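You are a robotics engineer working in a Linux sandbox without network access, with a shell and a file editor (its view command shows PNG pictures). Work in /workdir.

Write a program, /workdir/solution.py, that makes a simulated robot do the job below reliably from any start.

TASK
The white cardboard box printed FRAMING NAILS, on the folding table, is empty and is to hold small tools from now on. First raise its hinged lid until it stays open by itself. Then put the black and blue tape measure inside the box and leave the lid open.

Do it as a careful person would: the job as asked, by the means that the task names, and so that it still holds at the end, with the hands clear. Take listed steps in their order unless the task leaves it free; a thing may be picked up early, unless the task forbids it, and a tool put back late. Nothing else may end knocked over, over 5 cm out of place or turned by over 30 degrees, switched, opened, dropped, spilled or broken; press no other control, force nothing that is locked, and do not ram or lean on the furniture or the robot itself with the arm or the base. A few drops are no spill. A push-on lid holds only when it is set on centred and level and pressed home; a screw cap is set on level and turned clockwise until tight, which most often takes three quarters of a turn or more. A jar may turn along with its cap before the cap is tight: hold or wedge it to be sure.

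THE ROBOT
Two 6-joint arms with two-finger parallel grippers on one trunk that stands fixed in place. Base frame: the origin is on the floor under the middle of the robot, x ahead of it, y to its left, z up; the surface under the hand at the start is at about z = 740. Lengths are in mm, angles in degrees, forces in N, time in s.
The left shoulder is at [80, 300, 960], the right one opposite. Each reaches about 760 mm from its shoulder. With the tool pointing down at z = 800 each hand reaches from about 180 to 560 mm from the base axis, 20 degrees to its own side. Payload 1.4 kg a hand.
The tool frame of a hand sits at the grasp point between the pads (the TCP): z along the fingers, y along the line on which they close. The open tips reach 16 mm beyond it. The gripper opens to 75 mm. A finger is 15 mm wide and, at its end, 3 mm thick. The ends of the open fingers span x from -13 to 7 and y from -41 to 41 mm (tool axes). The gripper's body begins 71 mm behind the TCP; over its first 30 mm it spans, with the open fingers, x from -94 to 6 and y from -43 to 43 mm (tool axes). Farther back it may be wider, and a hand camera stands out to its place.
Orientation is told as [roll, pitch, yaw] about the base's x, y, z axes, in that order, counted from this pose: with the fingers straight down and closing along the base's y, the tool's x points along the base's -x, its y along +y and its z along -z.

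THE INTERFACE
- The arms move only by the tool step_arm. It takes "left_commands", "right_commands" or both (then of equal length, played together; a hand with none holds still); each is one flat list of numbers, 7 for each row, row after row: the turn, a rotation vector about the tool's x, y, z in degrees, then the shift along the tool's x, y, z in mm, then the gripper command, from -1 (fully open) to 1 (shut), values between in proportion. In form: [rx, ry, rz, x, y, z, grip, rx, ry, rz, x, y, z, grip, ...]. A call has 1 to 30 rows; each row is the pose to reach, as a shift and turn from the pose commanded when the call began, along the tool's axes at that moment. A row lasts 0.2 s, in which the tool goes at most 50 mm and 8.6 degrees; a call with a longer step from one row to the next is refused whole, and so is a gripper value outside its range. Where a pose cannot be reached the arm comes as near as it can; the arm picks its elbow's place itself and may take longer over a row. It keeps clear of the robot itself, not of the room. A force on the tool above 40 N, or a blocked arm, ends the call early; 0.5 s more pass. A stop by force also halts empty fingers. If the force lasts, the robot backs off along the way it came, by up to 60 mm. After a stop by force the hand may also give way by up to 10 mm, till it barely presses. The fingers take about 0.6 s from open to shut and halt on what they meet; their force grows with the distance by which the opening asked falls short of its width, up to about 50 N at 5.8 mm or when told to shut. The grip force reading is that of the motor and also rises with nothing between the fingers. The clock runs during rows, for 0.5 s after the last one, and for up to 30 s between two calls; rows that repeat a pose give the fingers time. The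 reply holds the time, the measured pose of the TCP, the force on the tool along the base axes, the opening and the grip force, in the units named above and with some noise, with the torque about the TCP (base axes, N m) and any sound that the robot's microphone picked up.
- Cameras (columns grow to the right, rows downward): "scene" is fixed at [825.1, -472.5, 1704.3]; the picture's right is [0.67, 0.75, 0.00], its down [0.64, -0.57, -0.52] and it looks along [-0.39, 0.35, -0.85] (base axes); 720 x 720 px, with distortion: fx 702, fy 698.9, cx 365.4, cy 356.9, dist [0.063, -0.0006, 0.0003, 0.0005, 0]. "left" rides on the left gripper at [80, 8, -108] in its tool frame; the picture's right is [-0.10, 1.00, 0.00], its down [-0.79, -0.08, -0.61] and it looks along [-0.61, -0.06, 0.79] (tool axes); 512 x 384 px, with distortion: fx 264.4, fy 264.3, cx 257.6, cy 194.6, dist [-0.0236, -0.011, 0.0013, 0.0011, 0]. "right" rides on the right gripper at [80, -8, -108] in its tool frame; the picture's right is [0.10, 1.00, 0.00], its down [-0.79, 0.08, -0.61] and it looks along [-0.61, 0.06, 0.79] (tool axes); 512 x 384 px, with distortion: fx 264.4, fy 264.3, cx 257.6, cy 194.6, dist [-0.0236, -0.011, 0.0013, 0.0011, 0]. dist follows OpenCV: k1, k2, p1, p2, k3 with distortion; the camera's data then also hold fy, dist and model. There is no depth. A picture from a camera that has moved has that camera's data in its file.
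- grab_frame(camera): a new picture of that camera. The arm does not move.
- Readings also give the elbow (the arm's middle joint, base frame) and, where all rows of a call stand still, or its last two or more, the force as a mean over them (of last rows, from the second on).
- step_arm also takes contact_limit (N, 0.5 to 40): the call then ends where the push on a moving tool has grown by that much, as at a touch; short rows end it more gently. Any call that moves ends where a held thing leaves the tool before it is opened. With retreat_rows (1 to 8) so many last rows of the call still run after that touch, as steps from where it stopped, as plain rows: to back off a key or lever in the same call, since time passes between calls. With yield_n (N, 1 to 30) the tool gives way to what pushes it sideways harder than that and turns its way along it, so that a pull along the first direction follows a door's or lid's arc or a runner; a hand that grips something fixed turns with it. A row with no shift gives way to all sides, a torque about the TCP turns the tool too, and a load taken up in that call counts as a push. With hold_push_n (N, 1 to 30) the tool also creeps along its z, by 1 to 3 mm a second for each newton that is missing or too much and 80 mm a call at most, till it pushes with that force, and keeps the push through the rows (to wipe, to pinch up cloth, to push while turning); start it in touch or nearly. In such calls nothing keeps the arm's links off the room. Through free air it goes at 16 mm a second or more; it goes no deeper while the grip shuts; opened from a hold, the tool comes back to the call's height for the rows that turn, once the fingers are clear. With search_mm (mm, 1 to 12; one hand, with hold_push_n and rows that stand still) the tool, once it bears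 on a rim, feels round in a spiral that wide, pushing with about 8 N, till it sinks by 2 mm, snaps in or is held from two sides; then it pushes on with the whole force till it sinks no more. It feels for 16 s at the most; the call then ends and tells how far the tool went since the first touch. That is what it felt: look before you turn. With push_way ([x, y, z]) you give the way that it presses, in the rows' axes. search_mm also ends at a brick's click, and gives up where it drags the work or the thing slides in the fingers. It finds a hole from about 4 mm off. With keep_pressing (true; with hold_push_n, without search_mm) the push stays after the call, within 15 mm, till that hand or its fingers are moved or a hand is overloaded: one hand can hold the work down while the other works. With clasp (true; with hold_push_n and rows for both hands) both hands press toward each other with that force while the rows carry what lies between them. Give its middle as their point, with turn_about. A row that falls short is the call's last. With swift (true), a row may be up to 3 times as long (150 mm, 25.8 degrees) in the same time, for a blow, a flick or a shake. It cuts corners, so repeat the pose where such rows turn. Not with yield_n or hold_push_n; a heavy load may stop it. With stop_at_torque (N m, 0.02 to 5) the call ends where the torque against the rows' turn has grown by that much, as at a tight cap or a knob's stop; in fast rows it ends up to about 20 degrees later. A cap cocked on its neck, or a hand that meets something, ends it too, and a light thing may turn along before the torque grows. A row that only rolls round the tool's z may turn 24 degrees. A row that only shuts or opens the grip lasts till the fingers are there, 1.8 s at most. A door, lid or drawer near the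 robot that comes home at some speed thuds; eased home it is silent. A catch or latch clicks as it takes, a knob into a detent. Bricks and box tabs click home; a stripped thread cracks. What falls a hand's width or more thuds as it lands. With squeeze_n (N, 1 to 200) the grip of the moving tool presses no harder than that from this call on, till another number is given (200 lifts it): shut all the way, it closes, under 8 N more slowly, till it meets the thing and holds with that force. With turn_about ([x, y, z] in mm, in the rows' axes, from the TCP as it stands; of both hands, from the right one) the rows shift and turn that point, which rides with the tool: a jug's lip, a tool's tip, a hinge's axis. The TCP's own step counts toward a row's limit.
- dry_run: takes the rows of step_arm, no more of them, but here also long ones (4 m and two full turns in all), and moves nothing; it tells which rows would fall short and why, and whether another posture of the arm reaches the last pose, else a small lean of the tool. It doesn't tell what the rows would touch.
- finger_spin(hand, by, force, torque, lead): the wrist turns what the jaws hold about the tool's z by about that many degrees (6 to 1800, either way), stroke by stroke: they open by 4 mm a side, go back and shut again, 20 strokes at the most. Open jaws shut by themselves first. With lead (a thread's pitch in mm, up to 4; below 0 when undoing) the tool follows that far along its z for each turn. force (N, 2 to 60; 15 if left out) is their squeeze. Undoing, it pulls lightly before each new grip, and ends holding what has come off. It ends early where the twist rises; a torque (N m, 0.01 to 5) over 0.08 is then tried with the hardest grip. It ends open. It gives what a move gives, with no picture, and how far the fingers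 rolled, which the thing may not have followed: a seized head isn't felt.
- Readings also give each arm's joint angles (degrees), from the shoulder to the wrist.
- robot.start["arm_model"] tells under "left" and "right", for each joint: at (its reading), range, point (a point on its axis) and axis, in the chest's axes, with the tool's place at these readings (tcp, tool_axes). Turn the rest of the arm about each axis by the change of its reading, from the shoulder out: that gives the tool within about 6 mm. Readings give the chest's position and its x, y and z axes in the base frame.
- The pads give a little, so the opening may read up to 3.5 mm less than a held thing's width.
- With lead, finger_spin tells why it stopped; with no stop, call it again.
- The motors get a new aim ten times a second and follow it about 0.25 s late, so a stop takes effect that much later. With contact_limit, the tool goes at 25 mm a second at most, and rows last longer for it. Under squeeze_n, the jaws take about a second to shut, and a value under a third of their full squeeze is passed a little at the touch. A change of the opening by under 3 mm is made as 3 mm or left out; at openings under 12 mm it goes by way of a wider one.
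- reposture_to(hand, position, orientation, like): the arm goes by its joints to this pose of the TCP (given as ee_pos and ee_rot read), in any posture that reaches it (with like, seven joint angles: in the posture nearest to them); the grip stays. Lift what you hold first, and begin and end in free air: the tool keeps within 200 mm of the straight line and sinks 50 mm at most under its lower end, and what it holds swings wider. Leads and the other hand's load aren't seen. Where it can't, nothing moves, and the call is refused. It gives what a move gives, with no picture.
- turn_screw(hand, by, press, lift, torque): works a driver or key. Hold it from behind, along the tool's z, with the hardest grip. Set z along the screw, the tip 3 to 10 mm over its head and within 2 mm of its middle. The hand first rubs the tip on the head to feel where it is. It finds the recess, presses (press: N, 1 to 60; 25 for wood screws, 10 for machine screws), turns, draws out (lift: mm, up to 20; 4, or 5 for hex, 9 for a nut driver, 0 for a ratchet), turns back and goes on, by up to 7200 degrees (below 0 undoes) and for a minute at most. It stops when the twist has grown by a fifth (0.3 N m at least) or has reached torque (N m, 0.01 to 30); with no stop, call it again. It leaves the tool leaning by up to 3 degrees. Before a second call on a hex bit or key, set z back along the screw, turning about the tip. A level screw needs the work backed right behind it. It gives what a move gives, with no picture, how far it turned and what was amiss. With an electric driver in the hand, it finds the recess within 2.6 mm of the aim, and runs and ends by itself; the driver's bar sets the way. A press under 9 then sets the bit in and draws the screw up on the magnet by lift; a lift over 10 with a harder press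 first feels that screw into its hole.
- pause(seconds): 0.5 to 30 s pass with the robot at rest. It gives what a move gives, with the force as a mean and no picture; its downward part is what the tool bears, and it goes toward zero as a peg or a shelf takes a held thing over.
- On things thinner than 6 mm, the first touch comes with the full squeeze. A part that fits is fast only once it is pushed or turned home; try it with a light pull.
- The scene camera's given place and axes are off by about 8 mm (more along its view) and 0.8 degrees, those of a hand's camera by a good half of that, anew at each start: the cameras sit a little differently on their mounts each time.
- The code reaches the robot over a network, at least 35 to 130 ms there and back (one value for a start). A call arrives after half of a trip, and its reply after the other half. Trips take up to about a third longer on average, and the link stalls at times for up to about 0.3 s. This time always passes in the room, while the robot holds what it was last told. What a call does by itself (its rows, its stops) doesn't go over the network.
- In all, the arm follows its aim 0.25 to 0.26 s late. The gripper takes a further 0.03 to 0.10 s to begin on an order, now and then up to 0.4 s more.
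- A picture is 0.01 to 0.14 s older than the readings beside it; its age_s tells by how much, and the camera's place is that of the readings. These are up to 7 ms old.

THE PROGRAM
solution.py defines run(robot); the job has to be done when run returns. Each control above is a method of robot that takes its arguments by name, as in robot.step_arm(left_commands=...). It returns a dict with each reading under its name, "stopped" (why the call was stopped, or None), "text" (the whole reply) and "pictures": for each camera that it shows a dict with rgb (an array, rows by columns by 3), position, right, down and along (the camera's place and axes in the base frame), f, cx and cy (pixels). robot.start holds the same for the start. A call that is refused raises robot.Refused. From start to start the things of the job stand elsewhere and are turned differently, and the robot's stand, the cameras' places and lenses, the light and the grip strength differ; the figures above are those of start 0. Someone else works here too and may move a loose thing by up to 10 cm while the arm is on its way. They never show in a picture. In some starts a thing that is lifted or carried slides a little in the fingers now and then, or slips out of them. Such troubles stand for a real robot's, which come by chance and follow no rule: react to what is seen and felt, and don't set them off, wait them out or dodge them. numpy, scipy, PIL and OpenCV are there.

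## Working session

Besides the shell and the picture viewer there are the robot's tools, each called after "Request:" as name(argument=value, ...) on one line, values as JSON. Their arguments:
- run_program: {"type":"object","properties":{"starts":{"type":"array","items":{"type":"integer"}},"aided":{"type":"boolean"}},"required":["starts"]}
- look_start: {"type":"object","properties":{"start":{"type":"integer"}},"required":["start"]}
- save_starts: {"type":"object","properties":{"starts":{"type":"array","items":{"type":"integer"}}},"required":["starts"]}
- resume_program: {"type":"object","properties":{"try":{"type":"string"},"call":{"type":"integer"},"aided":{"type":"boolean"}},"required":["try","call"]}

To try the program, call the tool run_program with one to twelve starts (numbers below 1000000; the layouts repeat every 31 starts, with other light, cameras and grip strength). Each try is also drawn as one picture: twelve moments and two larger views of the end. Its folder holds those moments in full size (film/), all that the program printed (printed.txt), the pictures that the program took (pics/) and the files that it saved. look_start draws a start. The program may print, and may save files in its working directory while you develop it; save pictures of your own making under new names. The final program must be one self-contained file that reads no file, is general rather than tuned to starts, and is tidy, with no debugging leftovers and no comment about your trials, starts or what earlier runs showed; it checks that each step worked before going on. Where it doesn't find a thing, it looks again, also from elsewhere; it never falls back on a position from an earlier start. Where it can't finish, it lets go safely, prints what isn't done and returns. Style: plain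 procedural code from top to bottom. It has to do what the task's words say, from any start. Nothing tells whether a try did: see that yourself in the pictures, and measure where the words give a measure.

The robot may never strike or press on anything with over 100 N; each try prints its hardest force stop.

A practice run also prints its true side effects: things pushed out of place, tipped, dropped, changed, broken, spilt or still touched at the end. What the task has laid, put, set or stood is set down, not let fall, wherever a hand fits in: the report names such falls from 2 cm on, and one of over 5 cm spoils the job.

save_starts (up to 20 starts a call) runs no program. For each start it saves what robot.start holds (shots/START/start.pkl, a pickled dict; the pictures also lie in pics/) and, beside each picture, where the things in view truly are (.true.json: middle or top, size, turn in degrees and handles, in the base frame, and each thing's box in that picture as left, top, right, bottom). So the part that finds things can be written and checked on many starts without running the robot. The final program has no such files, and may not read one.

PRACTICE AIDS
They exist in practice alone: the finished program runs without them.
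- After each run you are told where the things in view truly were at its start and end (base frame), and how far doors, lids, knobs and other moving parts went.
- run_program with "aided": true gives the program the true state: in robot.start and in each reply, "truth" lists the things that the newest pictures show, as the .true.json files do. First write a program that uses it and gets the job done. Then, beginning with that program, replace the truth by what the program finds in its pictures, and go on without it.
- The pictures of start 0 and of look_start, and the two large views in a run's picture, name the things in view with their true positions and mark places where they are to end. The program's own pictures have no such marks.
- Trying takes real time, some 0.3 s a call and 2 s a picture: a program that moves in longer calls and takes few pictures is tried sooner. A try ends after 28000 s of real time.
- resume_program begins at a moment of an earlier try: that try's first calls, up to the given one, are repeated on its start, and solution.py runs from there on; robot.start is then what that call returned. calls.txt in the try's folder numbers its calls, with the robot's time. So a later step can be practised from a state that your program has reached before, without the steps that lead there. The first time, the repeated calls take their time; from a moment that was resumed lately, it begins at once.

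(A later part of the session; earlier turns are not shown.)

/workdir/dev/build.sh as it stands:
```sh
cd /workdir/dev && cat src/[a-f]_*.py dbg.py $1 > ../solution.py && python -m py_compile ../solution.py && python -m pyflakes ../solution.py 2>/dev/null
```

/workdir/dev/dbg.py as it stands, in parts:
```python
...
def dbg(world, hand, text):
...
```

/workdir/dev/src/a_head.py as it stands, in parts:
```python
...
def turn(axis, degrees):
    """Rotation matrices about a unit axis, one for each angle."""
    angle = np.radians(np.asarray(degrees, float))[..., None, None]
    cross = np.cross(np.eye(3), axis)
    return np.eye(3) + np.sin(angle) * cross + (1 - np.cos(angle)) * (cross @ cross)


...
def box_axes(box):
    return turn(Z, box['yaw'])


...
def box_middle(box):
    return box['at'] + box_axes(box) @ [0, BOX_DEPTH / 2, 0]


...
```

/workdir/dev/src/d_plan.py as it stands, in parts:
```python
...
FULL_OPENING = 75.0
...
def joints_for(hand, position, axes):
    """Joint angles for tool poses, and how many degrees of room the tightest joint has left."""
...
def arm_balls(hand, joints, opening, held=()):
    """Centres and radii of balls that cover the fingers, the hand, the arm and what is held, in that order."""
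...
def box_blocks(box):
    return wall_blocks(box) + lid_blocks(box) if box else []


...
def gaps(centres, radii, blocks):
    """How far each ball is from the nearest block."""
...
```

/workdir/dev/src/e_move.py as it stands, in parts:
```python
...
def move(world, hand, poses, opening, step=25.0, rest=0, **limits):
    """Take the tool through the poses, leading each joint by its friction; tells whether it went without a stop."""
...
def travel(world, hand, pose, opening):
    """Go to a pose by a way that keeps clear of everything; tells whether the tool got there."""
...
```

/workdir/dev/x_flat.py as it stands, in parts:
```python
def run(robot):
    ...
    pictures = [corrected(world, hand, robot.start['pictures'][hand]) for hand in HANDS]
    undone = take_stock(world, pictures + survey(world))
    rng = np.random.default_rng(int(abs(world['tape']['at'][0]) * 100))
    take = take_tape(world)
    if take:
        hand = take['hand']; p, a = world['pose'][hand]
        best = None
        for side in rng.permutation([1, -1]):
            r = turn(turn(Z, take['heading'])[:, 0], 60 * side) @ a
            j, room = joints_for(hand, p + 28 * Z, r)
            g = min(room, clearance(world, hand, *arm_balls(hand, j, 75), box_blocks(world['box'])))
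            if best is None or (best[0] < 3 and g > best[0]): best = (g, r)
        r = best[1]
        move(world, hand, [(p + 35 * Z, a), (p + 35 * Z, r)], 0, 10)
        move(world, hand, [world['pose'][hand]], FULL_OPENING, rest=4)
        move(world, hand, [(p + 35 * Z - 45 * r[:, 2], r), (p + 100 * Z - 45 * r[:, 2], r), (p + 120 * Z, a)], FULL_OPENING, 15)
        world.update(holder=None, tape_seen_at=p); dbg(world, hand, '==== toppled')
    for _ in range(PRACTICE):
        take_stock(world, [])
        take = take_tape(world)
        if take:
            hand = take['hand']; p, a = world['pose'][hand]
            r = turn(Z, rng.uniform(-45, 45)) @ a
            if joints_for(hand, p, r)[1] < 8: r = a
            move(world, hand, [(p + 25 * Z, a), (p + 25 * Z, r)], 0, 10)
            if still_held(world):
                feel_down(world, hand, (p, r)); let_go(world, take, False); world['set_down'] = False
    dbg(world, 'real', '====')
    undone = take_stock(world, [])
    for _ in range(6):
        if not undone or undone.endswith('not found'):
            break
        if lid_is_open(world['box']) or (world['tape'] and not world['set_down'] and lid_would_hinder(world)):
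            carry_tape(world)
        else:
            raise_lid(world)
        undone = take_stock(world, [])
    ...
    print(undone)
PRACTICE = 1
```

```bash
cd /workdir/runs; for d in 034_start*; do echo "#### $d"; grep -v " down \| box \| stay \|tape err\|lid plan\|lettering" $d/log.txt | cut -c1-120; done
```

```text
#### 034_start400
  0.0 right take 0.9 heading 33 tilt 22 lean 0 inside True
  0.0 right way of 1
 29.0 right gripped 31.9 err [1.2 1.2 1.3] | tape [436.0, 97.0, 774.0] 33.0 1
 38.8 right ==== toppled | tape [410.0, 116.0, 773.0] 33.0 1
 38.8 right take 0.9 heading 32 tilt 22 lean 0 inside True
 38.8 right way of 1
 61.4 right gripped 31.7 err [-0.8 -0.9 -1.9] | tape [411.0, 114.0, 773.0] 32.0 1
 64.8 right STOP stopped in row 2 (right hand): the force on the tool changed by as much as was asked; the commanded pos
 71.7 right let go | tape [411.0, 115.0, 773.0] 52.0 1
 74.0 real ====
 74.0 right take 0.9 heading 54 tilt 22 lean 0 inside True
 74.0 right way of 1
129.6 right gripped 31.9 err [-0.6 -0.4  0.6] | tape [413.0, 113.0, 774.0] 51.0 0
133.0 right put 0.6 inside True open 31.9 | tape [415.0, 116.0, 821.0] 50.0 1
149.2 right let go | tape [448.0, -170.0, 776.0] -74.0 1
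149.2 end None
#### 034_start401
  0.0 left take 2.8 heading -8 tilt 30 lean 0 inside True
  0.0 left way of 1
 30.5 left gripped 32.0 err [2.4 0.  2. ] | tape [440.0, 181.0, 774.0] -9.0 1
 40.2 left ==== toppled | tape [450.0, 216.0, 773.0] -4.0 1
 40.2 left take 2.8 heading -5 tilt 30 lean 0 inside True
 40.2 left way of 1
 61.0 left gripped 32.0 err [ 0.6  1.  -0.1]
 72.0 left let go | tape [451.0, 220.0, 773.0] 29.0 1
 74.4 real ====
 74.4 left take 3.0 heading 30 tilt 30 lean 0 inside True
 74.4 left way of 1
125.1 left gripped 32.3 err [3.6 0.5 0.8] | tape [455.0, 215.0, 774.0] 30.0 1
128.3 left put 2.4 inside True open 32.3 | tape [453.0, 215.0, 816.0] 30.0 1
148.6 left let go | tape [422.0, -120.0, 776.0] -63.0 1
148.6 end None
#### 034_start402
  0.0 right take 0.7 heading 75 tilt 22 lean 0 inside True
  0.0 right way of 1
 30.8 right gripped 31.6 err [ 0.5 -0.   1.7] | tape [356.0, 162.0, 774.0] -106.0 0
 40.4 right ==== toppled | tape [347.0, 158.0, 756.0] -110.0 90
 40.4 right take 2.0 heading 67 tilt 22 lean 0 inside True
 61.8 right take 3.8 heading 71 tilt 30 lean 0 inside True
 61.8 right way of 5
 79.4 right gripped 67.5 err [-0.7 -0.  -1.8] | tape [408.0, 160.0, 756.0] -110.0 90
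 82.7 right STOP stopped in row 2 (right hand): the force on the tool changed by as much as was asked; the commanded pos
 90.5 right let go | tape [409.0, 159.0, 756.0] -92.0 90
 93.0 real ==== | tape [408.0, 159.0, 756.0] -93.0 90
 93.0 tape None
 93.0 right take 4.5 heading 87 tilt 30 lean 0 inside True
 93.0 right way of 5
164.3 right gripped 67.2 err [-0.1  1.6  2.8] | tape [412.0, 160.0, 756.0] -93.0 90
168.4 right put 2.9 inside True open 67.2 | tape [413.0, 160.0, 807.0] -93.0 90
171.9 right STOP stopped in row 11 (right hand): the held thing left the tool; the commanded pose is now the measured on
174.3 right LOST
174.3 right take 4.3 heading 22 tilt 30 lean 0 inside True
174.3 right way of 5
209.9 right gripped 66.6 err [ 1.2 -1.   2.9] | tape [415.0, 154.0, 756.0] -159.0 90
213.5 right put 2.9 inside True open 66.6 | tape [413.0, 154.0, 799.0] -159.0 90
232.9 right let go | tape [532.0, -148.0, 759.0] -180.0 90
232.9 end None
#### 034_start403
  0.0 right take 1.9 heading 360 tilt 22 lean 0 inside True
  0.0 right way of 1
 30.6 right gripped 31.8 err [ 1.4  0.3 -0.9] | tape [433.0, 73.0, 774.0] 175.0 2
 40.2 right ==== toppled | tape [432.0, 105.0, 773.0] 177.0 1
 40.2 right take 3.1 heading 356 tilt 30 lean 0 inside True
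 40.2 right way of 1
 65.9 right gripped 31.8 err [3.7 2.4 0.1] | tape [433.0, 109.0, 774.0] 174.0 2
 77.7 right let go | tape [433.0, 114.0, 773.0] -143.0 1
 80.0 real ====
 80.0 right take 1.9 heading 33 tilt 22 lean 0 inside True
 80.0 right way of 1
130.0 right gripped 31.8 err [ 2.7  1.  -0.4] | tape [432.0, 113.0, 774.0] -150.0 1
133.2 right put 1.3 inside True open 31.8 | tape [430.0, 111.0, 813.0] -150.0 2
152.2 right let go | tape [553.0, -254.0, 776.0] 179.0 1
152.2 end None
#### 034_start404
  0.0 tape None
  0.0 tape None
  0.0 tape None
  0.0 tape None
  0.0 right take 3.7 heading 10 tilt 38 lean 0 inside True
  0.0 right way of 1
 54.9 right gripped 31.7 err [-0.2  1.6  1.7] | tape [380.0, 197.0, 774.0] 14.0 2
 64.7 right ==== toppled | tape [368.0, 218.0, 773.0] 3.0 1
 64.7 right take 4.1 heading -2 tilt 30 lean 15 inside True
 64.7 right way of 1
 88.7 right gripped 31.7 err [0.7 3.4 2.4] | tape [369.0, 227.0, 776.0] 5.0 13
 91.2 right STOP stopped in row 3 (right hand): the force on the tool changed by as much as was asked; the commanded pos
 96.9 right let go | tape [370.0, 233.0, 773.0] 5.0 1
 99.2 real ==== | tape [369.0, 229.0, 773.0] 7.0 1
 99.2 right take 5.1 heading 10 tilt 38 lean 15 inside True
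 99.2 right way of 1
154.3 right gripped 32.1 err [ 0.7 -0.4  0.7] | tape [369.0, 234.0, 776.0] 7.0 10
157.6 right put 1.4 inside True open 32.1 | tape [368.0, 233.0, 822.0] 7.0 11
178.6 right let go | tape [632.0, -156.0, 776.0] 29.0 1
178.6 end None
#### 034_start405
  0.0 right take 1.2 heading 30 tilt 30 lean 0 inside True
  0.0 right way of 1
 33.6 right gripped 31.9 err [ 0.1 -0.6 -1.2] | tape [448.0, 115.0, 774.0] -149.0 0
 43.6 right ==== toppled | tape [425.0, 130.0, 773.0] -150.0 1
 43.6 right take 1.2 heading 28 tilt 30 lean 0 inside True
 43.6 right way of 1
 66.0 right gripped 31.9 err [ 0.2 -0.2 -0.9] | tape [425.0, 130.0, 774.0] -147.0 0
 76.9 right let go | tape [430.0, 131.0, 773.0] -155.0 1
 79.3 real ====
 79.3 right take 1.2 heading 26 tilt 30 lean 0 inside True
 79.3 right way of 1
129.9 right gripped 31.9 err [1.2 1.5 0.3] | tape [430.0, 132.0, 774.0] -150.0 0
133.0 right put 0.6 inside True open 31.9 | tape [429.0, 132.0, 815.0] -150.0 1
154.0 right let go | lid 118 shift [-1. -2.  0.] 1 | tape [486.0, -202.0, 776.0] 177.0 1
154.0 end None
#### 034_start407
  0.0 right take 4.0 heading 36 tilt 38 lean 0 inside True
  0.0 right way of 1
 31.7 right gripped 31.7 err [ 0.7 -1.  -1.1] | tape [398.0, 205.0, 774.0] -140.0 1
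 41.4 right ==== toppled | tape [374.0, 221.0, 773.0] -145.0 1
 41.4 right take 3.7 heading 38 tilt 38 lean 0 inside True
 41.4 right way of 1
 67.0 right gripped 31.7 err [-0.6 -0.7 -0.1] | tape [375.0, 220.0, 773.0] -146.0 0
 70.6 right STOP stopped in row 2 (right hand): the force on the tool changed by as much as was asked; the commanded pos
 76.7 right let go | tape [374.0, 226.0, 773.0] -126.0 1
 78.9 real ====
 78.9 right take 3.2 heading 55 tilt 38 lean 0 inside True
 78.9 right way of 1
134.9 right gripped 31.7 err [2.4 1.1 2.3] | tape [372.0, 227.0, 773.0] -126.0 1
138.3 right put 1.4 inside True open 31.7 | tape [373.0, 227.0, 819.0] -126.0 1
159.1 right let go | tape [609.0, -202.0, 776.0] -151.0 1
159.1 end None
#### 034_start410
  0.0 right take 1.6 heading 85 tilt 30 lean 0 inside True
  0.0 right way of 1
 33.9 right gripped 31.8 err [2.2 3.  1.3] | tape [407.0, 123.0, 774.0] -96.0 0
 44.2 right ==== toppled | tape [441.0, 114.0, 773.0] -100.0 1
 44.2 right take 4.0 heading 79 tilt 30 lean -15 inside True
 44.2 right way of 1
 70.2 right gripped 31.8 err [ 0.4  1.7 -0.4] | tape [443.0, 116.0, 776.0] -97.0 14
 81.7 right let go | tape [448.0, 123.0, 773.0] -60.0 1
 84.1 real ==== | tape [447.0, 122.0, 773.0] -61.0 1
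 84.1 right take 3.4 heading 118 tilt 30 lean -15 inside True
 84.1 right way of 1
140.9 right gripped 31.8 err [1.3 0.1 0.4] | tape [452.0, 126.0, 776.0] -60.0 11
144.2 right put 0.6 inside True open 31.8 | tape [453.0, 126.0, 820.0] -60.0 12
166.8 right let go | tape [466.0, -205.0, 776.0] 106.0 1
166.8 end None
```

```bash
cd /workdir/dev; python - <<'E'
s=open('x_flat.py').read()
s=s.replace("60 * side","45 * side").replace("p + 28 * Z, r","p, r")
a=s.index("        move(world, hand, [(p + 35 * Z, a)"); b=s.index("        world.update(holder=None, tape_seen_at=p)")
s=s[:a]+'''        move(world, hand, [(p + 25 * Z, a), (p + 25 * Z, r)], 0, 10)
        move(world, hand, [(p - 6 * Z, r)], 0, 5)
        move(world, hand, [world['pose'][hand]], FULL_OPENING, rest=4)
        move(world, hand, [(p - 55 * r[:, 2], r), (p + 70 * Z - 55 * r[:, 2], r), (p + 120 * Z, a)], FULL_OPENING, 15)
'''+s[b:]
open('x_flat.py','w').write(s)
E
sh build.sh x_flat.py
```

```text
(no output)
```

Request:
run_program(starts=[400,401,403], aided=true)

```text
start 400: the program ran to its end; ended at 178 s after 92 calls; force stops 0; side effects: none; picture: runs/035_start400/film.png
truly, at the start (base frame, mm): framing nail box lid middle [466.0, -146.0, 826.0], turned to -0.0 degrees (shut 0.0, open 125.0); tape measure middle [435.0, 98.0, 773.0], turned 33.0 degrees; framing nail box middle [466.0, -148.0, 782.0], turned -170.0 degrees; hammer middle [565.0, 220.0, 756.0], turned 94.0 degrees; blue water beaker middle [675.0, 240.0, 870.0], turned 90.0 degrees; battery charger middle [375.0, 570.0, 779.0], turned 98.0 degrees; black tool case lid middle [618.0, -555.0, 933.0], turned to -0.0 degrees (shut 0.0, open 115.0); black tool case middle [615.0, -555.0, 832.0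], turned 87.0 degrees; battery pack middle [539.0, 603.0, 766.0], turned 110.0 degrees; ear defenders middle [690.0, 550.0, 781.0], turned 170.0 degrees
truly, at the end (base frame, mm): framing nail box lid middle [486.0, -266.0, 897.0], turned to 116.7 degrees (shut 0.0, open 125.0); tape measure middle [443.0, -141.0, 759.0], turned -75.0 degrees; framing nail box inside top [466.0, -150.0, 743.0], turned -170.0 degrees; battery charger middle [375.0, 570.0, 779.0], turned 98.0 degrees; black tool case lid middle [618.0, -555.0, 933.0], turned to -0.0 degrees (shut 0.0, open 115.0); black tool case middle [615.0, -555.0, 832.0], turned 87.0 degrees; battery pack middle [539.0, 603.0, 766.0], turned 110.0 degrees
truly, parts that move: framing nail box lid turns from 0 (shut) to 125 (open) degrees: -0 at the start, -0 to 116.7 on the way, 116.7 at the end; black tool case lid turns from 0 (shut) to 115 (open) degrees: -0 at the start, -0 to -0 on the way, -0 at the end; long lag screw tub lid turns from 0 (shut) to 115 (open) degrees: -0 at the start, -0 to -0 on the way, -0 at the end; short lag screw tub lid turns from 0 (shut) to 115 (open) degrees: -0 at the start, -0 to -0 on the way, -0 at the end
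None

start 401: the program ran to its end; ended at 241 s after 126 calls; force stops 0; side effects: none; picture: runs/035_start401/film.png
truly, at the start (base frame, mm): framing nail box lid middle [408.0, -176.0, 826.0], turned to -0.0 degrees (shut 0.0, open 125.0); tape measure middle [440.0, 182.0, 773.0], turned -10.0 degrees; framing nail box middle [410.0, -176.0, 782.0], turned -93.0 degrees; hammer middle [565.0, 220.0, 756.0], turned 94.0 degrees; blue water beaker middle [675.0, 240.0, 870.0], turned 90.0 degrees; battery charger middle [375.0, 570.0, 779.0], turned 98.0 degrees; black tool case lid middle [618.0, -555.0, 933.0], turned to -0.0 degrees (shut 0.0, open 115.0); black tool case middle [615.0, -555.0, 832.0], turned 87.0 degrees; battery pack middle [539.0, 603.0, 766.0], turned 110.0 degrees; ear defenders middle [690.0, 550.0, 781.0], turned 170.0 degrees; spirit level middle [750.0, -550.0, 854.0], turned 91.0 degrees
truly, at the end (base frame, mm): framing nail box lid middle [533.0, -181.0, 896.0], turned to 118.6 degrees (shut 0.0, open 125.0); tape measure middle [405.0, -177.0, 759.0], turned -179.0 degrees; framing nail box inside top [413.0, -176.0, 743.0], turned -93.0 degrees; black tool case lid middle [618.0, -555.0, 933.0], turned to -0.0 degrees (shut 0.0, open 115.0); framing nail box middle [413.0, -176.0, 782.0], turned -93.0 degrees; black tool case middle [615.0, -555.0, 832.0], turned 87.0 degrees; hammer middle [565.0, 220.0, 756.0], turned 94.0 degrees
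truly, parts that move: framing nail box lid turns from 0 (shut) to 125 (open) degrees: -0 at the start, -0 to 118.6 on the way, 118.6 at the end; black tool case lid turns from 0 (shut) to 115 (open) degrees: -0 at the start, -0 to -0 on the way, -0 at the end; short lag screw tub lid turns from 0 (shut) to 115 (open) degrees: -0 at the start, -0 to -0 on the way, -0 at the end; long lag screw tub lid turns from 0 (shut) to 115 (open) degrees: -0 at the start, -0 to -0 on the way, -0 at the end
None

start 403: the program ran to its end; ended at 183 s after 94 calls; force stops 0; side effects: none; picture: runs/035_start403/film.png
truly, at the start (base frame, mm): framing nail box lid middle [573.0, -246.0, 826.0], turned to -0.0 degrees (shut 0.0, open 125.0); tape measure middle [433.0, 71.0, 773.0], turned -180.0 degrees; battery charger middle [375.0, 470.0, 779.0], turned 98.0 degrees; framing nail box middle [572.0, -245.0, 782.0], turned 24.0 degrees; hammer middle [565.0, 120.0, 756.0], turned 94.0 degrees; battery pack middle [539.0, 503.0, 766.0], turned 110.0 degrees; blue water beaker middle [675.0, 140.0, 870.0], turned 90.0 degrees; ear defenders middle [690.0, 450.0, 781.0], turned 170.0 degrees; black tool case lid middle [618.0, -655.0, 933.0], turned to -0.0 degrees (shut 0.0, open 115.0); black tool case middle [615.0, -655.0, 832.0], turned 87.0 degrees
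truly, at the end (base frame, mm): framing nail box lid middle [523.0, -134.0, 895.0], turned to 119.7 degrees (shut 0.0, open 125.0); tape measure middle [554.0, -253.0, 759.0], turned -149.0 degrees; framing nail box inside top [574.0, -244.0, 743.0], turned 25.0 degrees; battery charger middle [375.0, 470.0, 779.0], turned 98.0 degrees; battery pack middle [539.0, 503.0, 766.0], turned 110.0 degrees; black tool case lid middle [618.0, -655.0, 933.0], turned to -0.0 degrees (shut 0.0, open 115.0)
truly, parts that move: framing nail box lid turns from 0 (shut) to 125 (open) degrees: -0 at the start, -0 to 119.7 on the way, 119.7 at the end; black tool case lid turns from 0 (shut) to 115 (open) degrees: -0 at the start, -0 to -0 on the way, -0 at the end; short lag screw tub lid turns from 0 (shut) to 115 (open) degrees: -0 at the start, -0 to -0 on the way, -0 at the end; long lag screw tub lid turns from 0 (shut) to 115 (open) degrees: -0 at the start, -0 to -0 on the way, -0 at the end
None
```

```bash
cd /workdir/runs; for d in 035_start*; do echo "#### $d"; grep -v " down \| box \| stay \|tape err\|lid plan\|lettering\|changed by as" $d/log.txt | cut -c1-100; done
```

```text
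#### 035_start400
  0.0 right take 0.9 heading 33 tilt 22 lean 0 inside True
  0.0 right way of 1
 30.9 right gripped 31.9 err [ 1.6  1.4 -2.5] | tape [436.0, 97.0, 773.0] 33.0 1
 42.3 right ==== toppled | tape [431.0, 96.0, 756.0] 28.0 90
 42.3 right take 2.4 heading 30 tilt 22 lean 0 inside True
 42.3 right way of 5
 69.9 right gripped 67.0 err [0.9 0.9 1.7] | tape [430.0, 98.0, 756.0] 29.0 90
 80.7 right let go | tape [428.0, 100.0, 756.0] 49.0 90
 83.0 real ====
 83.0 right take 2.3 heading 50 tilt 22 lean 0 inside True
 83.0 right way of 5
142.4 right gripped 66.8 err [2.2 2.5 0.4] | tape [436.0, 94.0, 756.0] 49.0 90
146.1 right put 1.9 inside True open 66.8 | tape [436.0, 93.0, 800.0] 48.0 90
165.5 right let go
165.5 end None
#### 035_start401
  0.0 left take 2.8 heading -8 tilt 30 lean 0 inside True
  0.0 left way of 1
 30.9 left gripped 32.0 err [3.4 0.1 1.2] | tape [440.0, 180.0, 773.0] -9.0 1
 41.8 left ==== toppled | tape [441.0, 187.0, 756.0] -21.0 90
 41.8 left take 6.0 heading 337 tilt 8 lean 0 inside False
 41.8 left way of 5
 68.4 left gripped 67.5 err [ 0.3 -0.2  1.1] | tape [443.0, 191.0, 756.0] -21.0 90
 79.4 left let go | tape [443.0, 193.0, 756.0] 12.0 90
 81.8 real ====
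 81.8 left take 5.8 heading 10 tilt 8 lean 0 inside False
129.7 left take 5.8 heading 17 tilt 8 lean 0 inside False | tape [459.0, 281.0, 756.0] 17.0 90
129.7 left way of 5
148.0 left gripped 66.9 err [-1.  -0.7  0.8] | tape [460.0, 275.0, 756.0] 17.0 90
151.5 left put 5.7 inside False open 66.9 | tape [460.0, 274.0, 799.0] 17.0 90
167.5 left let go | tape [319.0, 185.0, 756.0] -107.0 90
167.5 right take 2.1 heading 72 tilt 22 lean 0 inside True
167.5 right way of 5
205.4 right gripped 66.6 err [-0.4  1.2 -2.5] | tape [326.0, 183.0, 756.0] -107.0 90
209.1 right put 1.7 inside True open 66.6 | tape [327.0, 184.0, 803.0] -107.0 90
230.6 right let go
230.6 end None
#### 035_start403
  0.0 right take 1.9 heading 360 tilt 22 lean 0 inside True
  0.0 right way of 1
 30.4 right gripped 31.8 err [ 2.3 -0.1  0.4] | tape [434.0, 73.0, 774.0] 177.0 3
 40.6 right ==== toppled | tape [429.0, 83.0, 756.0] 172.0 90
 40.6 right take 5.4 heading 353 tilt 22 lean 0 inside True
 40.6 right way of 5
 70.7 right gripped 68.1 err [-1.8 -0.7 -0.8] | tape [430.0, 87.0, 756.0] 172.0 90
 83.3 right let go | tape [430.0, 89.0, 756.0] -144.0 90
 85.6 real ====
 85.6 right take 4.5 heading 37 tilt 22 lean 0 inside True
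 85.6 right way of 5
146.7 right gripped 67.0 err [1.8 0.8 1. ] | tape [428.0, 92.0, 756.0] -145.0 90
150.2 right put 4.1 inside True open 67.0 | tape [427.0, 93.0, 801.0] -145.0 90
172.0 right let go | tape [554.0, -253.0, 759.0] -149.0 90
172.0 end None
```

```bash
cd /workdir/dev; sed -i 's/PRACTICE = 1/PRACTICE = 0/' x_flat.py; sh build.sh x_flat.py
```

```text
(no output)
```

Request:
run_program(starts=[411,412,413,414,415,416,417,418,419,420], aided=true)

```text
start 411: the program ran to its end; ended at 145 s after 69 calls; force stops 0; side effects: none; picture: runs/036_start411/film.png
truly, at the start (base frame, mm): framing nail box lid middle [585.0, -220.0, 826.0], turned to -0.0 degrees (shut 0.0, open 125.0); tape measure middle [344.0, 1.0, 773.0], turned 66.0 degrees; hammer middle [565.0, 170.0, 756.0], turned 94.0 degrees; framing nail box middle [585.0, -222.0, 782.0], turned 180.0 degrees; battery charger middle [375.0, 520.0, 779.0], turned 98.0 degrees; blue water beaker middle [675.0, 190.0, 870.0], turned 90.0 degrees; battery pack middle [539.0, 553.0, 766.0], turned 110.0 degrees; black tool case middle [615.0, -605.0, 832.0], turned 87.0 degrees; ear defenders middle [690.0, 500.0, 781.0], turned 170.0 degrees
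truly, at the end (base frame, mm): framing nail box lid middle [586.0, -345.0, 898.0], turned to 115.4 degrees (shut 0.0, open 125.0); tape measure middle [534.0, -225.0, 759.0], turned 5.0 degrees; framing nail box inside top [586.0, -229.0, 743.0], turned -180.0 degrees; battery charger middle [375.0, 520.0, 779.0], turned 98.0 degrees; battery pack middle [539.0, 553.0, 766.0], turned 110.0 degrees; black tool case lid middle [618.0, -605.0, 933.0], turned to -0.0 degrees (shut 0.0, open 115.0)
truly, parts that move: framing nail box lid turns from 0 (shut) to 125 (open) degrees: -0 at the start, -0 to 115.4 on the way, 115.4 at the end; black tool case lid turns from 0 (shut) to 115 (open) degrees: -0 at the start, -0 to -0 on the way, -0 at the end; long lag screw tub lid turns from 0 (shut) to 115 (open) degrees: -0 at the start, -0 to -0 on the way, -0 at the end
None

start 412: the program ran to its end; ended at 134 s after 64 calls; force stops 0; side effects: none; picture: runs/036_start412/film.png
truly, at the start (base frame, mm): framing nail box lid middle [543.0, -331.0, 826.0], turned to -0.0 degrees (shut 0.0, open 125.0); tape measure middle [367.0, -102.0, 773.0], turned -143.0 degrees; battery charger middle [375.0, 470.0, 779.0], turned 98.0 degrees; hammer middle [565.0, 120.0, 756.0], turned 94.0 degrees; battery pack middle [539.0, 503.0, 766.0], turned 110.0 degrees; blue water beaker middle [675.0, 140.0, 870.0], turned 90.0 degrees; ear defenders middle [690.0, 450.0, 781.0], turned 170.0 degrees; black tool case middle [615.0, -655.0, 832.0], turned 87.0 degrees; black tool case lid middle [618.0, -655.0, 933.0], turned to -0.0 degrees (shut 0.0, open 115.0)
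truly, at the end (base frame, mm): framing nail box lid middle [484.0, -445.0, 898.0], turned to 116.4 degrees (shut 0.0, open 125.0); tape measure middle [539.0, -340.0, 759.0], turned 150.0 degrees; framing nail box inside top [538.0, -340.0, 743.0], turned 153.0 degrees; battery charger middle [375.0, 470.0, 779.0], turned 98.0 degrees; battery pack middle [539.0, 503.0, 766.0], turned 110.0 degrees; framing nail box middle [538.0, -340.0, 782.0], turned 153.0 degrees; black tool case lid middle [618.0, -655.0, 933.0], turned to -0.0 degrees (shut 0.0, open 115.0)
truly, parts that move: framing nail box lid turns from 0 (shut) to 125 (open) degrees: -0 at the start, -0 to 116.4 on the way, 116.4 at the end; black tool case lid turns from 0 (shut) to 115 (open) degrees: -0 at the start, -0 to -0 on the way, -0 at the end; short lag screw tub lid turns from 0 (shut) to 115 (open) degrees: -0 at the start, -0 to -0 on the way, -0 at the end; long lag screw tub lid turns from 0 (shut) to 115 (open) degrees: -0 at the start, -0 to -0 on the way, -0 at the end
None

start 413: the program ran to its end; ended at 150 s after 74 calls; force stops 0; side effects: none; picture: runs/036_start413/film.png
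truly, at the start (base frame, mm): framing nail box lid middle [549.0, -123.0, 826.0], turned to -0.0 degrees (shut 0.0, open 125.0); tape measure middle [296.0, 138.0, 773.0], turned -53.0 degrees; hammer middle [515.0, 220.0, 756.0], turned 94.0 degrees; blue water beaker middle [625.0, 240.0, 870.0], turned 90.0 degrees; framing nail box middle [548.0, -122.0, 782.0], turned 32.0 degrees; battery charger middle [325.0, 570.0, 779.0], turned 98.0 degrees; black tool case lid middle [568.0, -555.0, 933.0], turned to -0.0 degrees (shut 0.0, open 115.0); black tool case middle [565.0, -555.0, 832.0], turned 87.0 degrees; battery pack middle [489.0, 603.0, 766.0], turned 110.0 degrees; ear defenders middle [640.0, 550.0, 781.0], turned 170.0 degrees; spirit level middle [700.0, -550.0, 854.0], turned 91.0 degrees; level rest block middle [700.0, -555.0, 784.0], turned 91.0 degrees
truly, at the end (base frame, mm): framing nail box lid middle [483.0, -14.0, 896.0], turned to 118.5 degrees (shut 0.0, open 125.0); tape measure middle [532.0, -125.0, 759.0], turned -60.0 degrees; framing nail box inside top [548.0, -115.0, 743.0], turned 33.0 degrees; battery charger middle [325.0, 570.0, 779.0], turned 98.0 degrees; black tool case lid middle [568.0, -555.0, 933.0], turned to -0.0 degrees (shut 0.0, open 115.0); battery pack middle [489.0, 603.0, 766.0], turned 110.0 degrees; black tool case middle [565.0, -555.0, 832.0], turned 87.0 degrees; hammer middle [515.0, 220.0, 756.0], turned 94.0 degrees
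truly, parts that move: framing nail box lid turns from 0 (shut) to 125 (open) degrees: -0 at the start, -0 to 118.5 on the way, 118.5 at the end; black tool case lid turns from 0 (shut) to 115 (open) degrees: -0 at the start, -0 to -0 on the way, -0 at the end; short lag screw tub lid turns from 0 (shut) to 115 (open) degrees: -0 at the start, -0 to -0 on the way, -0 at the end; long lag screw tub lid turns from 0 (shut) to 115 (open) degrees: -0 at the start, -0 to -0 on the way, -0 at the end
None

start 414: the program ran to its end; ended at 140 s after 64 calls; force stops 0; side effects: none; picture: runs/036_start414/film.png
truly, at the start (base frame, mm): framing nail box lid middle [535.0, -199.0, 826.0], turned to -0.0 degrees (shut 0.0, open 125.0); tape measure middle [431.0, 134.0, 773.0], turned 43.0 degrees; framing nail box middle [534.0, -200.0, 782.0], turned 142.0 degrees; hammer middle [565.0, 170.0, 756.0], turned 94.0 degrees; battery charger middle [375.0, 520.0, 779.0], turned 98.0 degrees; blue water beaker middle [675.0, 190.0, 870.0], turned 90.0 degrees; battery pack middle [539.0, 553.0, 766.0], turned 110.0 degrees; black tool case lid middle [618.0, -605.0, 933.0], turned to -0.0 degrees (shut 0.0, open 115.0); black tool case middle [615.0, -605.0, 832.0], turned 87.0 degrees; ear defenders middle [690.0, 500.0, 781.0], turned 170.0 degrees
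truly, at the end (base frame, mm): framing nail box lid middle [458.0, -299.0, 897.0], turned to 117.1 degrees (shut 0.0, open 125.0); tape measure middle [516.0, -206.0, 759.0], turned -47.0 degrees; framing nail box inside top [530.0, -206.0, 743.0], turned 142.0 degrees; battery charger middle [375.0, 520.0, 779.0], turned 98.0 degrees; battery pack middle [539.0, 553.0, 766.0], turned 110.0 degrees; black tool case lid middle [618.0, -605.0, 933.0], turned to -0.0 degrees (shut 0.0, open 115.0)
truly, parts that move: framing nail box lid turns from 0 (shut) to 125 (open) degrees: -0 at the start, -0 to 117.1 on the way, 117.1 at the end; black tool case lid turns from 0 (shut) to 115 (open) degrees: -0 at the start, -0 to -0 on the way, -0 at the end; short lag screw tub lid turns from 0 (shut) to 115 (open) degrees: -0 at the start, -0 to -0 on the way, -0 at the end; long lag screw tub lid turns from 0 (shut) to 115 (open) degrees: -0 at the start, -0 to -0 on the way, -0 at the end
None

start 415: the program ran to its end; ended at 147 s after 68 calls; force stops 0; side effects: none; picture: runs/036_start415/film.png
truly, at the start (base frame, mm): framing nail box lid middle [463.0, -254.0, 826.0], turned to -0.0 degrees (shut 0.0, open 125.0); tape measure middle [342.0, 9.0, 773.0], turned 134.0 degrees; framing nail box middle [462.0, -252.0, 782.0], turned 18.0 degrees; hammer middle [565.0, 170.0, 756.0], turned 94.0 degrees; battery charger middle [375.0, 520.0, 779.0], turned 98.0 degrees; blue water beaker middle [675.0, 190.0, 870.0], turned 90.0 degrees; battery pack middle [539.0, 553.0, 766.0], turned 110.0 degrees; black tool case lid middle [618.0, -605.0, 933.0], turned to -0.0 degrees (shut 0.0, open 115.0); black tool case middle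 [615.0, -605.0, 832.0], turned 87.0 degrees; ear defenders middle [690.0, 500.0, 781.0], turned 170.0 degrees
truly, at the end (base frame, mm): framing nail box lid middle [425.0, -133.0, 897.0], turned to 117.0 degrees (shut 0.0, open 125.0); tape measure middle [490.0, -251.0, 759.0], turned -78.0 degrees; framing nail box inside top [463.0, -245.0, 743.0], turned 19.0 degrees; battery charger middle [375.0, 520.0, 779.0], turned 98.0 degrees; black tool case lid middle [618.0, -605.0, 933.0], turned to -0.0 degrees (shut 0.0, open 115.0); framing nail box middle [463.0, -245.0, 782.0], turned 19.0 degrees; battery pack middle [539.0, 553.0, 766.0], turned 110.0 degrees
truly, parts that move: framing nail box lid turns from 0 (shut) to 125 (open) degrees: -0 at the start, -0 to 117 on the way, 117 at the end; black tool case lid turns from 0 (shut) to 115 (open) degrees: -0 at the start, -0 to -0 on the way, -0 at the end; short lag screw tub lid turns from 0 (shut) to 115 (open) degrees: -0 at the start, -0 to -0 on the way, -0 at the end; long lag screw tub lid turns from 0 (shut) to 115 (open) degrees: -0 at the start, -0 to -0 on the way, -0 at the end
None

start 416: the program ran to its end; ended at 193 s after 102 calls; force stops 0; side effects: none; picture: runs/036_start416/film.png
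truly, at the start (base frame, mm): framing nail box lid middle [474.0, -105.0, 826.0], turned to -0.0 degrees (shut 0.0, open 125.0); tape measure middle [343.0, 59.0, 773.0], turned -104.0 degrees; hammer middle [565.0, 170.0, 756.0], turned 94.0 degrees; framing nail box middle [474.0, -103.0, 782.0], turned 3.0 degrees; battery charger middle [375.0, 520.0, 779.0], turned 98.0 degrees; blue water beaker middle [675.0, 190.0, 870.0], turned 90.0 degrees; battery pack middle [539.0, 553.0, 766.0], turned 110.0 degrees; black tool case middle [615.0, -605.0, 832.0], turned 87.0 degrees; ear defenders middle [690.0, 500.0, 781.0], turned 170.0 degrees
truly, at the end (base frame, mm): framing nail box lid middle [466.0, 20.0, 896.0], turned to 118.8 degrees (shut 0.0, open 125.0); tape measure middle [469.0, -113.0, 759.0], turned -94.0 degrees; framing nail box inside top [474.0, -100.0, 743.0], turned 4.0 degrees; battery charger middle [375.0, 520.0, 779.0], turned 98.0 degrees; black tool case lid middle [618.0, -605.0, 933.0], turned to -0.0 degrees (shut 0.0, open 115.0); battery pack middle [539.0, 553.0, 766.0], turned 110.0 degrees; black tool case middle [615.0, -605.0, 832.0], turned 87.0 degrees
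truly, parts that move: framing nail box lid turns from 0 (shut) to 125 (open) degrees: -0 at the start, -0 to 118.8 on the way, 118.8 at the end; black tool case lid turns from 0 (shut) to 115 (open) degrees: -0 at the start, -0 to -0 on the way, -0 at the end
None

start 417: the program ran to its end; ended at 146 s after 68 calls; force stops 0; side effects: none; picture: runs/036_start417/film.png
truly, at the start (base frame, mm): framing nail box lid middle [538.0, -190.0, 826.0], turned to -0.0 degrees (shut 0.0, open 125.0); tape measure middle [303.0, 141.0, 773.0], turned 129.0 degrees; framing nail box middle [539.0, -189.0, 782.0], turned -28.0 degrees; hammer middle [565.0, 170.0, 756.0], turned 94.0 degrees; battery charger middle [375.0, 520.0, 779.0], turned 98.0 degrees; blue water beaker middle [675.0, 190.0, 870.0], turned 90.0 degrees; battery pack middle [539.0, 553.0, 766.0], turned 110.0 degrees; black tool case lid middle [618.0, -605.0, 933.0], turned to -0.0 degrees (shut 0.0, open 115.0); black tool case middle [615.0, -605.0, 832.0], turned 87.0 degrees; ear defenders middle [690.0, 500.0, 781.0], turned 170.0 degrees
truly, at the end (base frame, mm): framing nail box lid middle [597.0, -79.0, 894.0], turned to 121.2 degrees (shut 0.0, open 125.0); tape measure middle [538.0, -191.0, 759.0], turned 54.0 degrees; framing nail box inside top [540.0, -188.0, 743.0], turned -28.0 degrees; battery charger middle [375.0, 520.0, 779.0], turned 98.0 degrees; black tool case lid middle [618.0, -605.0, 933.0], turned to -0.0 degrees (shut 0.0, open 115.0); battery pack middle [539.0, 553.0, 766.0], turned 110.0 degrees
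truly, parts that move: framing nail box lid turns from 0 (shut) to 125 (open) degrees: -0 at the start, -0 to 121.2 on the way, 121.2 at the end; black tool case lid turns from 0 (shut) to 115 (open) degrees: -0 at the start, -0 to -0 on the way, -0 at the end; short lag screw tub lid turns from 0 (shut) to 115 (open) degrees: -0 at the start, -0 to -0 on the way, -0 at the end; long lag screw tub lid turns from 0 (shut) to 115 (open) degrees: -0 at the start, -0 to -0 on the way, -0 at the end
None

start 418: the program ran to its end; ended at 148 s after 69 calls; force stops 0; side effects: none; picture: runs/036_start418/film.png
truly, at the start (base frame, mm): framing nail box lid middle [383.0, -260.0, 826.0], turned to -0.0 degrees (shut 0.0, open 125.0); tape measure middle [397.0, -94.0, 773.0], turned -79.0 degrees; framing nail box middle [383.0, -262.0, 782.0], turned -162.0 degrees; battery charger middle [375.0, 470.0, 779.0], turned 98.0 degrees; hammer middle [565.0, 120.0, 756.0], turned 94.0 degrees; battery pack middle [539.0, 503.0, 766.0], turned 110.0 degrees; blue water beaker middle [675.0, 140.0, 870.0], turned 90.0 degrees; ear defenders middle [690.0, 450.0, 781.0], turned 170.0 degrees; black tool case lid middle [618.0, -655.0, 933.0], turned to -0.0 degrees (shut 0.0, open 115.0); black tool case middle [615.0, -655.0, 832.0], turned 87.0 degrees
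truly, at the end (base frame, mm): framing nail box lid middle [420.0, -375.0, 897.0], turned to 117.6 degrees (shut 0.0, open 125.0); tape measure middle [377.0, -253.0, 759.0], turned 96.0 degrees; battery charger middle [375.0, 470.0, 779.0], turned 98.0 degrees; framing nail box middle [383.0, -262.0, 782.0], turned -162.0 degrees; battery pack middle [539.0, 503.0, 766.0], turned 110.0 degrees; black tool case lid middle [618.0, -655.0, 933.0], turned to -0.0 degrees (shut 0.0, open 115.0)
truly, parts that move: framing nail box lid turns from 0 (shut) to 125 (open) degrees: -0 at the start, -0 to 117.6 on the way, 117.6 at the end; black tool case lid turns from 0 (shut) to 115 (open) degrees: -0 at the start, -0 to -0 on the way, -0 at the end; short lag screw tub lid turns from 0 (shut) to 115 (open) degrees: -0 at the start, -0 to -0 on the way, -0 at the end; long lag screw tub lid turns from 0 (shut) to 115 (open) degrees: -0 at the start, -0 to -0 on the way, -0 at the end
None

start 419: the program ran to its end; ended at 118 s after 66 calls; force stops 0; side effects: none; picture: runs/036_start419/film.png
truly, at the start (base frame, mm): framing nail box lid middle [484.0, 139.0, 826.0], turned to -0.0 degrees (shut 0.0, open 125.0); tape measure middle [224.0, 311.0, 773.0], turned 93.0 degrees; framing nail box middle [484.0, 138.0, 782.0], turned -165.0 degrees; blue water beaker middle [343.0, 612.0, 870.0], turned 135.0 degrees; two-inch lag screw middle [659.0, 529.0, 831.0], turned 47.0 degrees; two-inch lag screw middle [621.0, 571.0, 831.0], turned 49.0 degrees; three-inch lag screw middle [620.0, 548.0, 750.0], turned 141.0 degrees; hammer middle [279.0, 520.0, 756.0], turned 139.0 degrees; short lag screw tub middle [651.0, 573.0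, 856.0], turned 132.0 degrees; two-inch lag screw middle [649.0, 565.0, 831.0], turned -136.0 degrees; short lag screw tub lid middle [654.0, 576.0, 897.0], turned to -0.0 degrees (shut 0.0, open 115.0); long lag screw tub lid middle [653.0, 576.0, 816.0], turned to -0.0 degrees (shut 0.0, open 115.0); three-inch lag screw middle [648.0, 560.0, 750.0], turned -37.0 degrees; long lag screw tub middle [651.0, 573.0, 775.0], turned 139.0 degrees; three-inch lag screw middle [661.0, 591.0, 750.0], turned -20.0 degrees; contractor bag box middle [774.0, 484.0, 800.0], turned 135.0 degrees
truly, at the end (base frame, mm): framing nail box lid middle [517.0, 19.0, 895.0], turned to 120.2 degrees (shut 0.0, open 125.0); tape measure middle [447.0, 126.0, 759.0], turned 101.0 degrees; framing nail box inside top [485.0, 137.0, 743.0], turned -165.0 degrees; blue water beaker middle [343.0, 612.0, 870.0], turned 135.0 degrees; hammer middle [279.0, 520.0, 756.0], turned 139.0 degrees; two-inch lag screw middle [621.0, 571.0, 831.0], turned 49.0 degrees
truly, parts that move: framing nail box lid turns from 0 (shut) to 125 (open) degrees: -0 at the start, -0 to 120.2 on the way, 120.2 at the end; short lag screw tub lid turns from 0 (shut) to 115 (open) degrees: -0 at the start, -0 to -0 on the way, -0 at the end; long lag screw tub lid turns from 0 (shut) to 115 (open) degrees: -0 at the start, -0 to -0 on the way, -0 at the end; black tool case lid turns from 0 (shut) to 115 (open) degrees: -0 at the start, -0 to -0 on the way, -0 at the end
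None

start 420: the program ran to its end; ended at 209 s after 100 calls; force stops 0; side effects: none; picture: runs/036_start420/film.png
truly, at the start (base frame, mm): framing nail box lid middle [465.0, -186.0, 826.0], turned to -0.0 degrees (shut 0.0, open 125.0); tape measure middle [439.0, 174.0, 773.0], turned -97.0 degrees; framing nail box middle [465.0, -184.0, 782.0], turned 13.0 degrees; hammer middle [565.0, 170.0, 756.0], turned 94.0 degrees; battery charger middle [375.0, 520.0, 779.0], turned 98.0 degrees; blue water beaker middle [675.0, 190.0, 870.0], turned 90.0 degrees; battery pack middle [539.0, 553.0, 766.0], turned 110.0 degrees; black tool case lid middle [618.0, -605.0, 933.0], turned to -0.0 degrees (shut 0.0, open 115.0); black tool case middle [615.0, -605.0, 832.0], turned 87.0 degrees; ear defenders middle [690.0, 500.0, 781.0], turned 170.0 degrees
truly, at the end (base frame, mm): framing nail box lid middle [437.0, -60.0, 895.0], turned to 119.7 degrees (shut 0.0, open 125.0); tape measure middle [470.0, -180.0, 759.0], turned 105.0 degrees; framing nail box inside top [466.0, -178.0, 743.0], turned 14.0 degrees; battery charger middle [375.0, 520.0, 779.0], turned 98.0 degrees; battery pack middle [539.0, 553.0, 766.0], turned 110.0 degrees; black tool case lid middle [618.0, -605.0, 933.0], turned to -0.0 degrees (shut 0.0, open 115.0)
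truly, parts that move: framing nail box lid turns from 0 (shut) to 125 (open) degrees: -0 at the start, -0 to 119.7 on the way, 119.7 at the end; black tool case lid turns from 0 (shut) to 115 (open) degrees: -0 at the start, -0 to -0 on the way, -0 at the end; short lag screw tub lid turns from 0 (shut) to 115 (open) degrees: -0 at the start, -0 to -0 on the way, -0 at the end; long lag screw tub lid turns from 0 (shut) to 115 (open) degrees: -0 at the start, -0 to -0 on the way, -0 at the end
None
```

```bash
cd /workdir/runs; for d in 036_start*; do echo "#### $d"; sed -n '/toppled/,$p' $d/log.txt | grep -v " down \| box \| stay \|tape err\|lid plan\|lettering\|changed by as\|real ==\|way of 5" | cut -c1-100; done
```

```text
#### 036_start411
 44.4 right ==== toppled | tape [345.0, 4.0, 756.0] 53.0 90
 44.4 right take 4.0 heading 52 tilt 15 lean 0 inside True
 92.4 right take 4.5 heading 42 tilt 15 lean 0 inside True | tape [291.0, 83.0, 756.0] 52.0 90
111.3 right gripped 67.3 err [1.5 2.4 1.6] | tape [287.0, 86.0, 756.0] 53.0 90
114.8 right put 3.8 inside True open 67.3 | tape [284.0, 86.0, 799.0] 53.0 90
133.9 right let go | tape [534.0, -225.0, 759.0] 5.0 90
133.9 end None
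#### 036_start412
 43.3 right ==== toppled | tape [361.0, -100.0, 756.0] -145.0 90
 43.3 right take 3.9 heading 38 tilt 15 lean 0 inside True
 99.6 right gripped 66.8 err [0.1 0.1 2.3] | tape [365.0, -105.0, 756.0] -144.0 90
103.2 right put 3.7 inside True open 66.8 | tape [366.0, -106.0, 801.0] -144.0 90
123.3 right let go
123.3 end None
#### 036_start413
 39.7 left ==== toppled | tape [294.0, 129.0, 756.0] -48.0 90
 39.7 right take 6.0 heading 132 tilt 15 lean 0 inside True
 95.4 right take 4.0 heading 43 tilt 15 lean 0 inside True
115.5 right gripped 71.8 err [-1.1 -1.  -2.1] | tape [325.0, 76.0, 756.0] -46.0 90
118.2 right put 3.8 inside True open 71.8 | tape [326.0, 77.0, 799.0] -47.0 90
139.4 right let go | tape [532.0, -125.0, 759.0] -60.0 90
139.4 end None
#### 036_start414
 42.5 right ==== toppled | tape [431.0, 134.0, 756.0] 57.0 90
 42.5 right take 5.3 heading 54 tilt 22 lean 0 inside True
109.0 right gripped 67.2 err [-0.1  1.1  0.9] | tape [434.0, 133.0, 756.0] 57.0 90
112.7 right put 4.2 inside True open 67.2 | tape [431.0, 130.0, 792.0] 57.0 90
129.7 right let go | tape [516.0, -206.0, 759.0] -47.0 90
129.7 end None
#### 036_start415
 44.4 right ==== toppled | tape [352.0, 22.0, 756.0] 133.0 90
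 44.4 right take 1.0 heading -33 tilt 22 lean 0 inside True
 88.6 right take 2.7 heading 310 tilt 22 lean 0 inside True
106.7 right gripped 67.0 err [0.1 0.5 1.3] | tape [358.0, 29.0, 756.0] 132.0 90
110.4 right put 1.9 inside True open 67.0 | tape [358.0, 29.0, 798.0] 132.0 90
133.7 right let go | tape [493.0, -251.0, 759.0] -78.0 90
133.7 end None
#### 036_start416
 42.0 left ==== toppled | tape [319.0, 72.0, 756.0] -118.0 90
 42.0 left take 8.2 heading 63 tilt 0 lean 0 inside False
 71.7 left gripped 67.3 err [-1.1  0.2  0.7] | tape [322.0, 71.0, 756.0] -118.0 90
 74.5 left put 8.1 inside False open 67.3 | tape [321.0, 72.0, 801.0] -118.0 90
 87.9 left let go | tape [283.0, 244.0, 756.0] -102.0 90
 87.9 right take 4.9 heading 78 tilt 30 lean 0 inside True
140.7 right take 4.3 heading 446 tilt 22 lean 0 inside True
158.2 right gripped 66.7 err [0.6 1.7 3.3] | tape [289.0, 176.0, 756.0] -103.0 90
161.1 right put 1.8 inside True open 66.7 | tape [290.0, 174.0, 797.0] -104.0 90
179.7 right let go | tape [470.0, -113.0, 759.0] -93.0 90
179.7 end None
#### 036_start417
 44.7 right ==== toppled | tape [298.0, 141.0, 756.0] 140.0 90
 44.7 right take 2.3 heading 140 tilt 22 lean 0 inside True
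108.8 right gripped 66.8 err [-1.6 -0.4  1.9] | tape [301.0, 144.0, 756.0] 139.0 90
112.2 right put 1.7 inside True open 66.8 | tape [302.0, 146.0, 802.0] 139.0 90
132.0 right let go | tape [538.0, -191.0, 759.0] 54.0 90
132.0 end None
#### 036_start418
 43.2 right ==== toppled | tape [410.0, -92.0, 756.0] -76.0 90
 43.2 right take 2.6 heading 105 tilt 22 lean 0 inside True
 94.9 right take 2.4 heading 108 tilt 22 lean 0 inside True
112.0 right gripped 69.8 err [0.5 1.  2.5] | tape [479.0, -59.0, 756.0] -75.0 90
114.9 right put 1.7 inside True open 69.8 | tape [479.0, -60.0, 796.0] -75.0 90
136.5 right let go | tape [377.0, -253.0, 759.0] 96.0 90
136.5 end None
#### 036_start419
 33.3 left ==== toppled | tape [213.0, 314.0, 770.0] 64.0 62
 33.3 left take 8.9 heading -32 tilt -8 lean 0 inside True
 87.2 left gripped 72.0 err [ 0.4 -0.2  1.2] | tape [213.0, 301.0, 756.0] 58.0 90
 89.0 left put 5.2 inside True open 72.0 | tape [211.0, 300.0, 797.0] 58.0 90
107.7 left let go | tape [448.0, 124.0, 759.0] 102.0 90
107.7 end None
#### 036_start420
 43.8 left ==== toppled | tape [449.0, 177.0, 756.0] -95.0 90
 43.8 left take 5.9 heading 263 tilt 8 lean 0 inside False
105.3 left gripped 67.1 err [-0.8  0.1  1.7] | tape [454.0, 176.0, 756.0] -94.0 90
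108.7 left put 5.8 inside False open 67.1 | tape [453.0, 177.0, 800.0] -94.0 90
129.7 left let go | tape [280.0, 210.0, 756.0] 79.0 90
129.7 right take 2.7 heading 77 tilt 22 lean 0 inside True
167.2 right gripped 66.8 err [ 0.5  0.6 -1.8] | tape [289.0, 209.0, 756.0] 77.0 90
170.8 right put 1.6 inside True open 66.8 | tape [292.0, 210.0, 804.0] 77.0 89
195.8 right let go | tape [470.0, -180.0, 759.0] 105.0 90
195.8 end None
```

```bash
cd /workdir/dev; cat > x_drop.py <<'E'

_set_down = set_down
DROPPED = []
def set_down(world, take, pose, inside):
    if inside and not DROPPED:
        DROPPED.append(1)
        hand = take['hand']; rng = np.random.default_rng(int(abs(pose[0][0]) * 100))
        at = box_middle(world['box']) + box_axes(world['box']) @ [rng.uniform(-65, 65), rng.uniform(-10, 35), 0]
        at[2] = pose[0][2] + 125
        if not travel(world, hand, (pose[0] + 125 * Z, pose[1]), 0): return False
        if joints_for(hand, at, pose[1])[1] > 3 and gaps(*arm_balls(hand, joints_for(hand, at, pose[1])[0], 75), box_blocks(world['box'])).min() > 10:
            move(world, hand, [(at, pose[1])], 0)
        r = turn(pose[1][:, 0], rng.uniform(-25, 25)) @ pose[1]
        if joints_for(hand, world['pose'][hand][0], r)[1] > 3 and gaps(*arm_balls(hand, joints_for(hand, world['pose'][hand][0], r)[0], 75), box_blocks(world['box'])).min() > 10:
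            move(world, hand, [(world['pose'][hand][0], r)], 0)
        move(world, hand, [world['pose'][hand]], FULL_OPENING, rest=4)
        world.update(holder=None, tape_seen_at=world['pose'][hand][0]); dbg(world, hand, '==== toppled')
        return False
    return _set_down(world, take, pose, inside)

_run = run
def run(robot):
    DROPPED.clear()
    global take_stock
    _ts = take_stock; n = [0]
    def take_stock(world, pictures):
        n[0] += 1
        u = _ts(world, pictures)
        return u if n[0] <= 6 or not u else 'debug: not found'
    _run(robot)
    take_stock = _ts
E
sh build.sh x_drop.py
```

```text
(no output)
```

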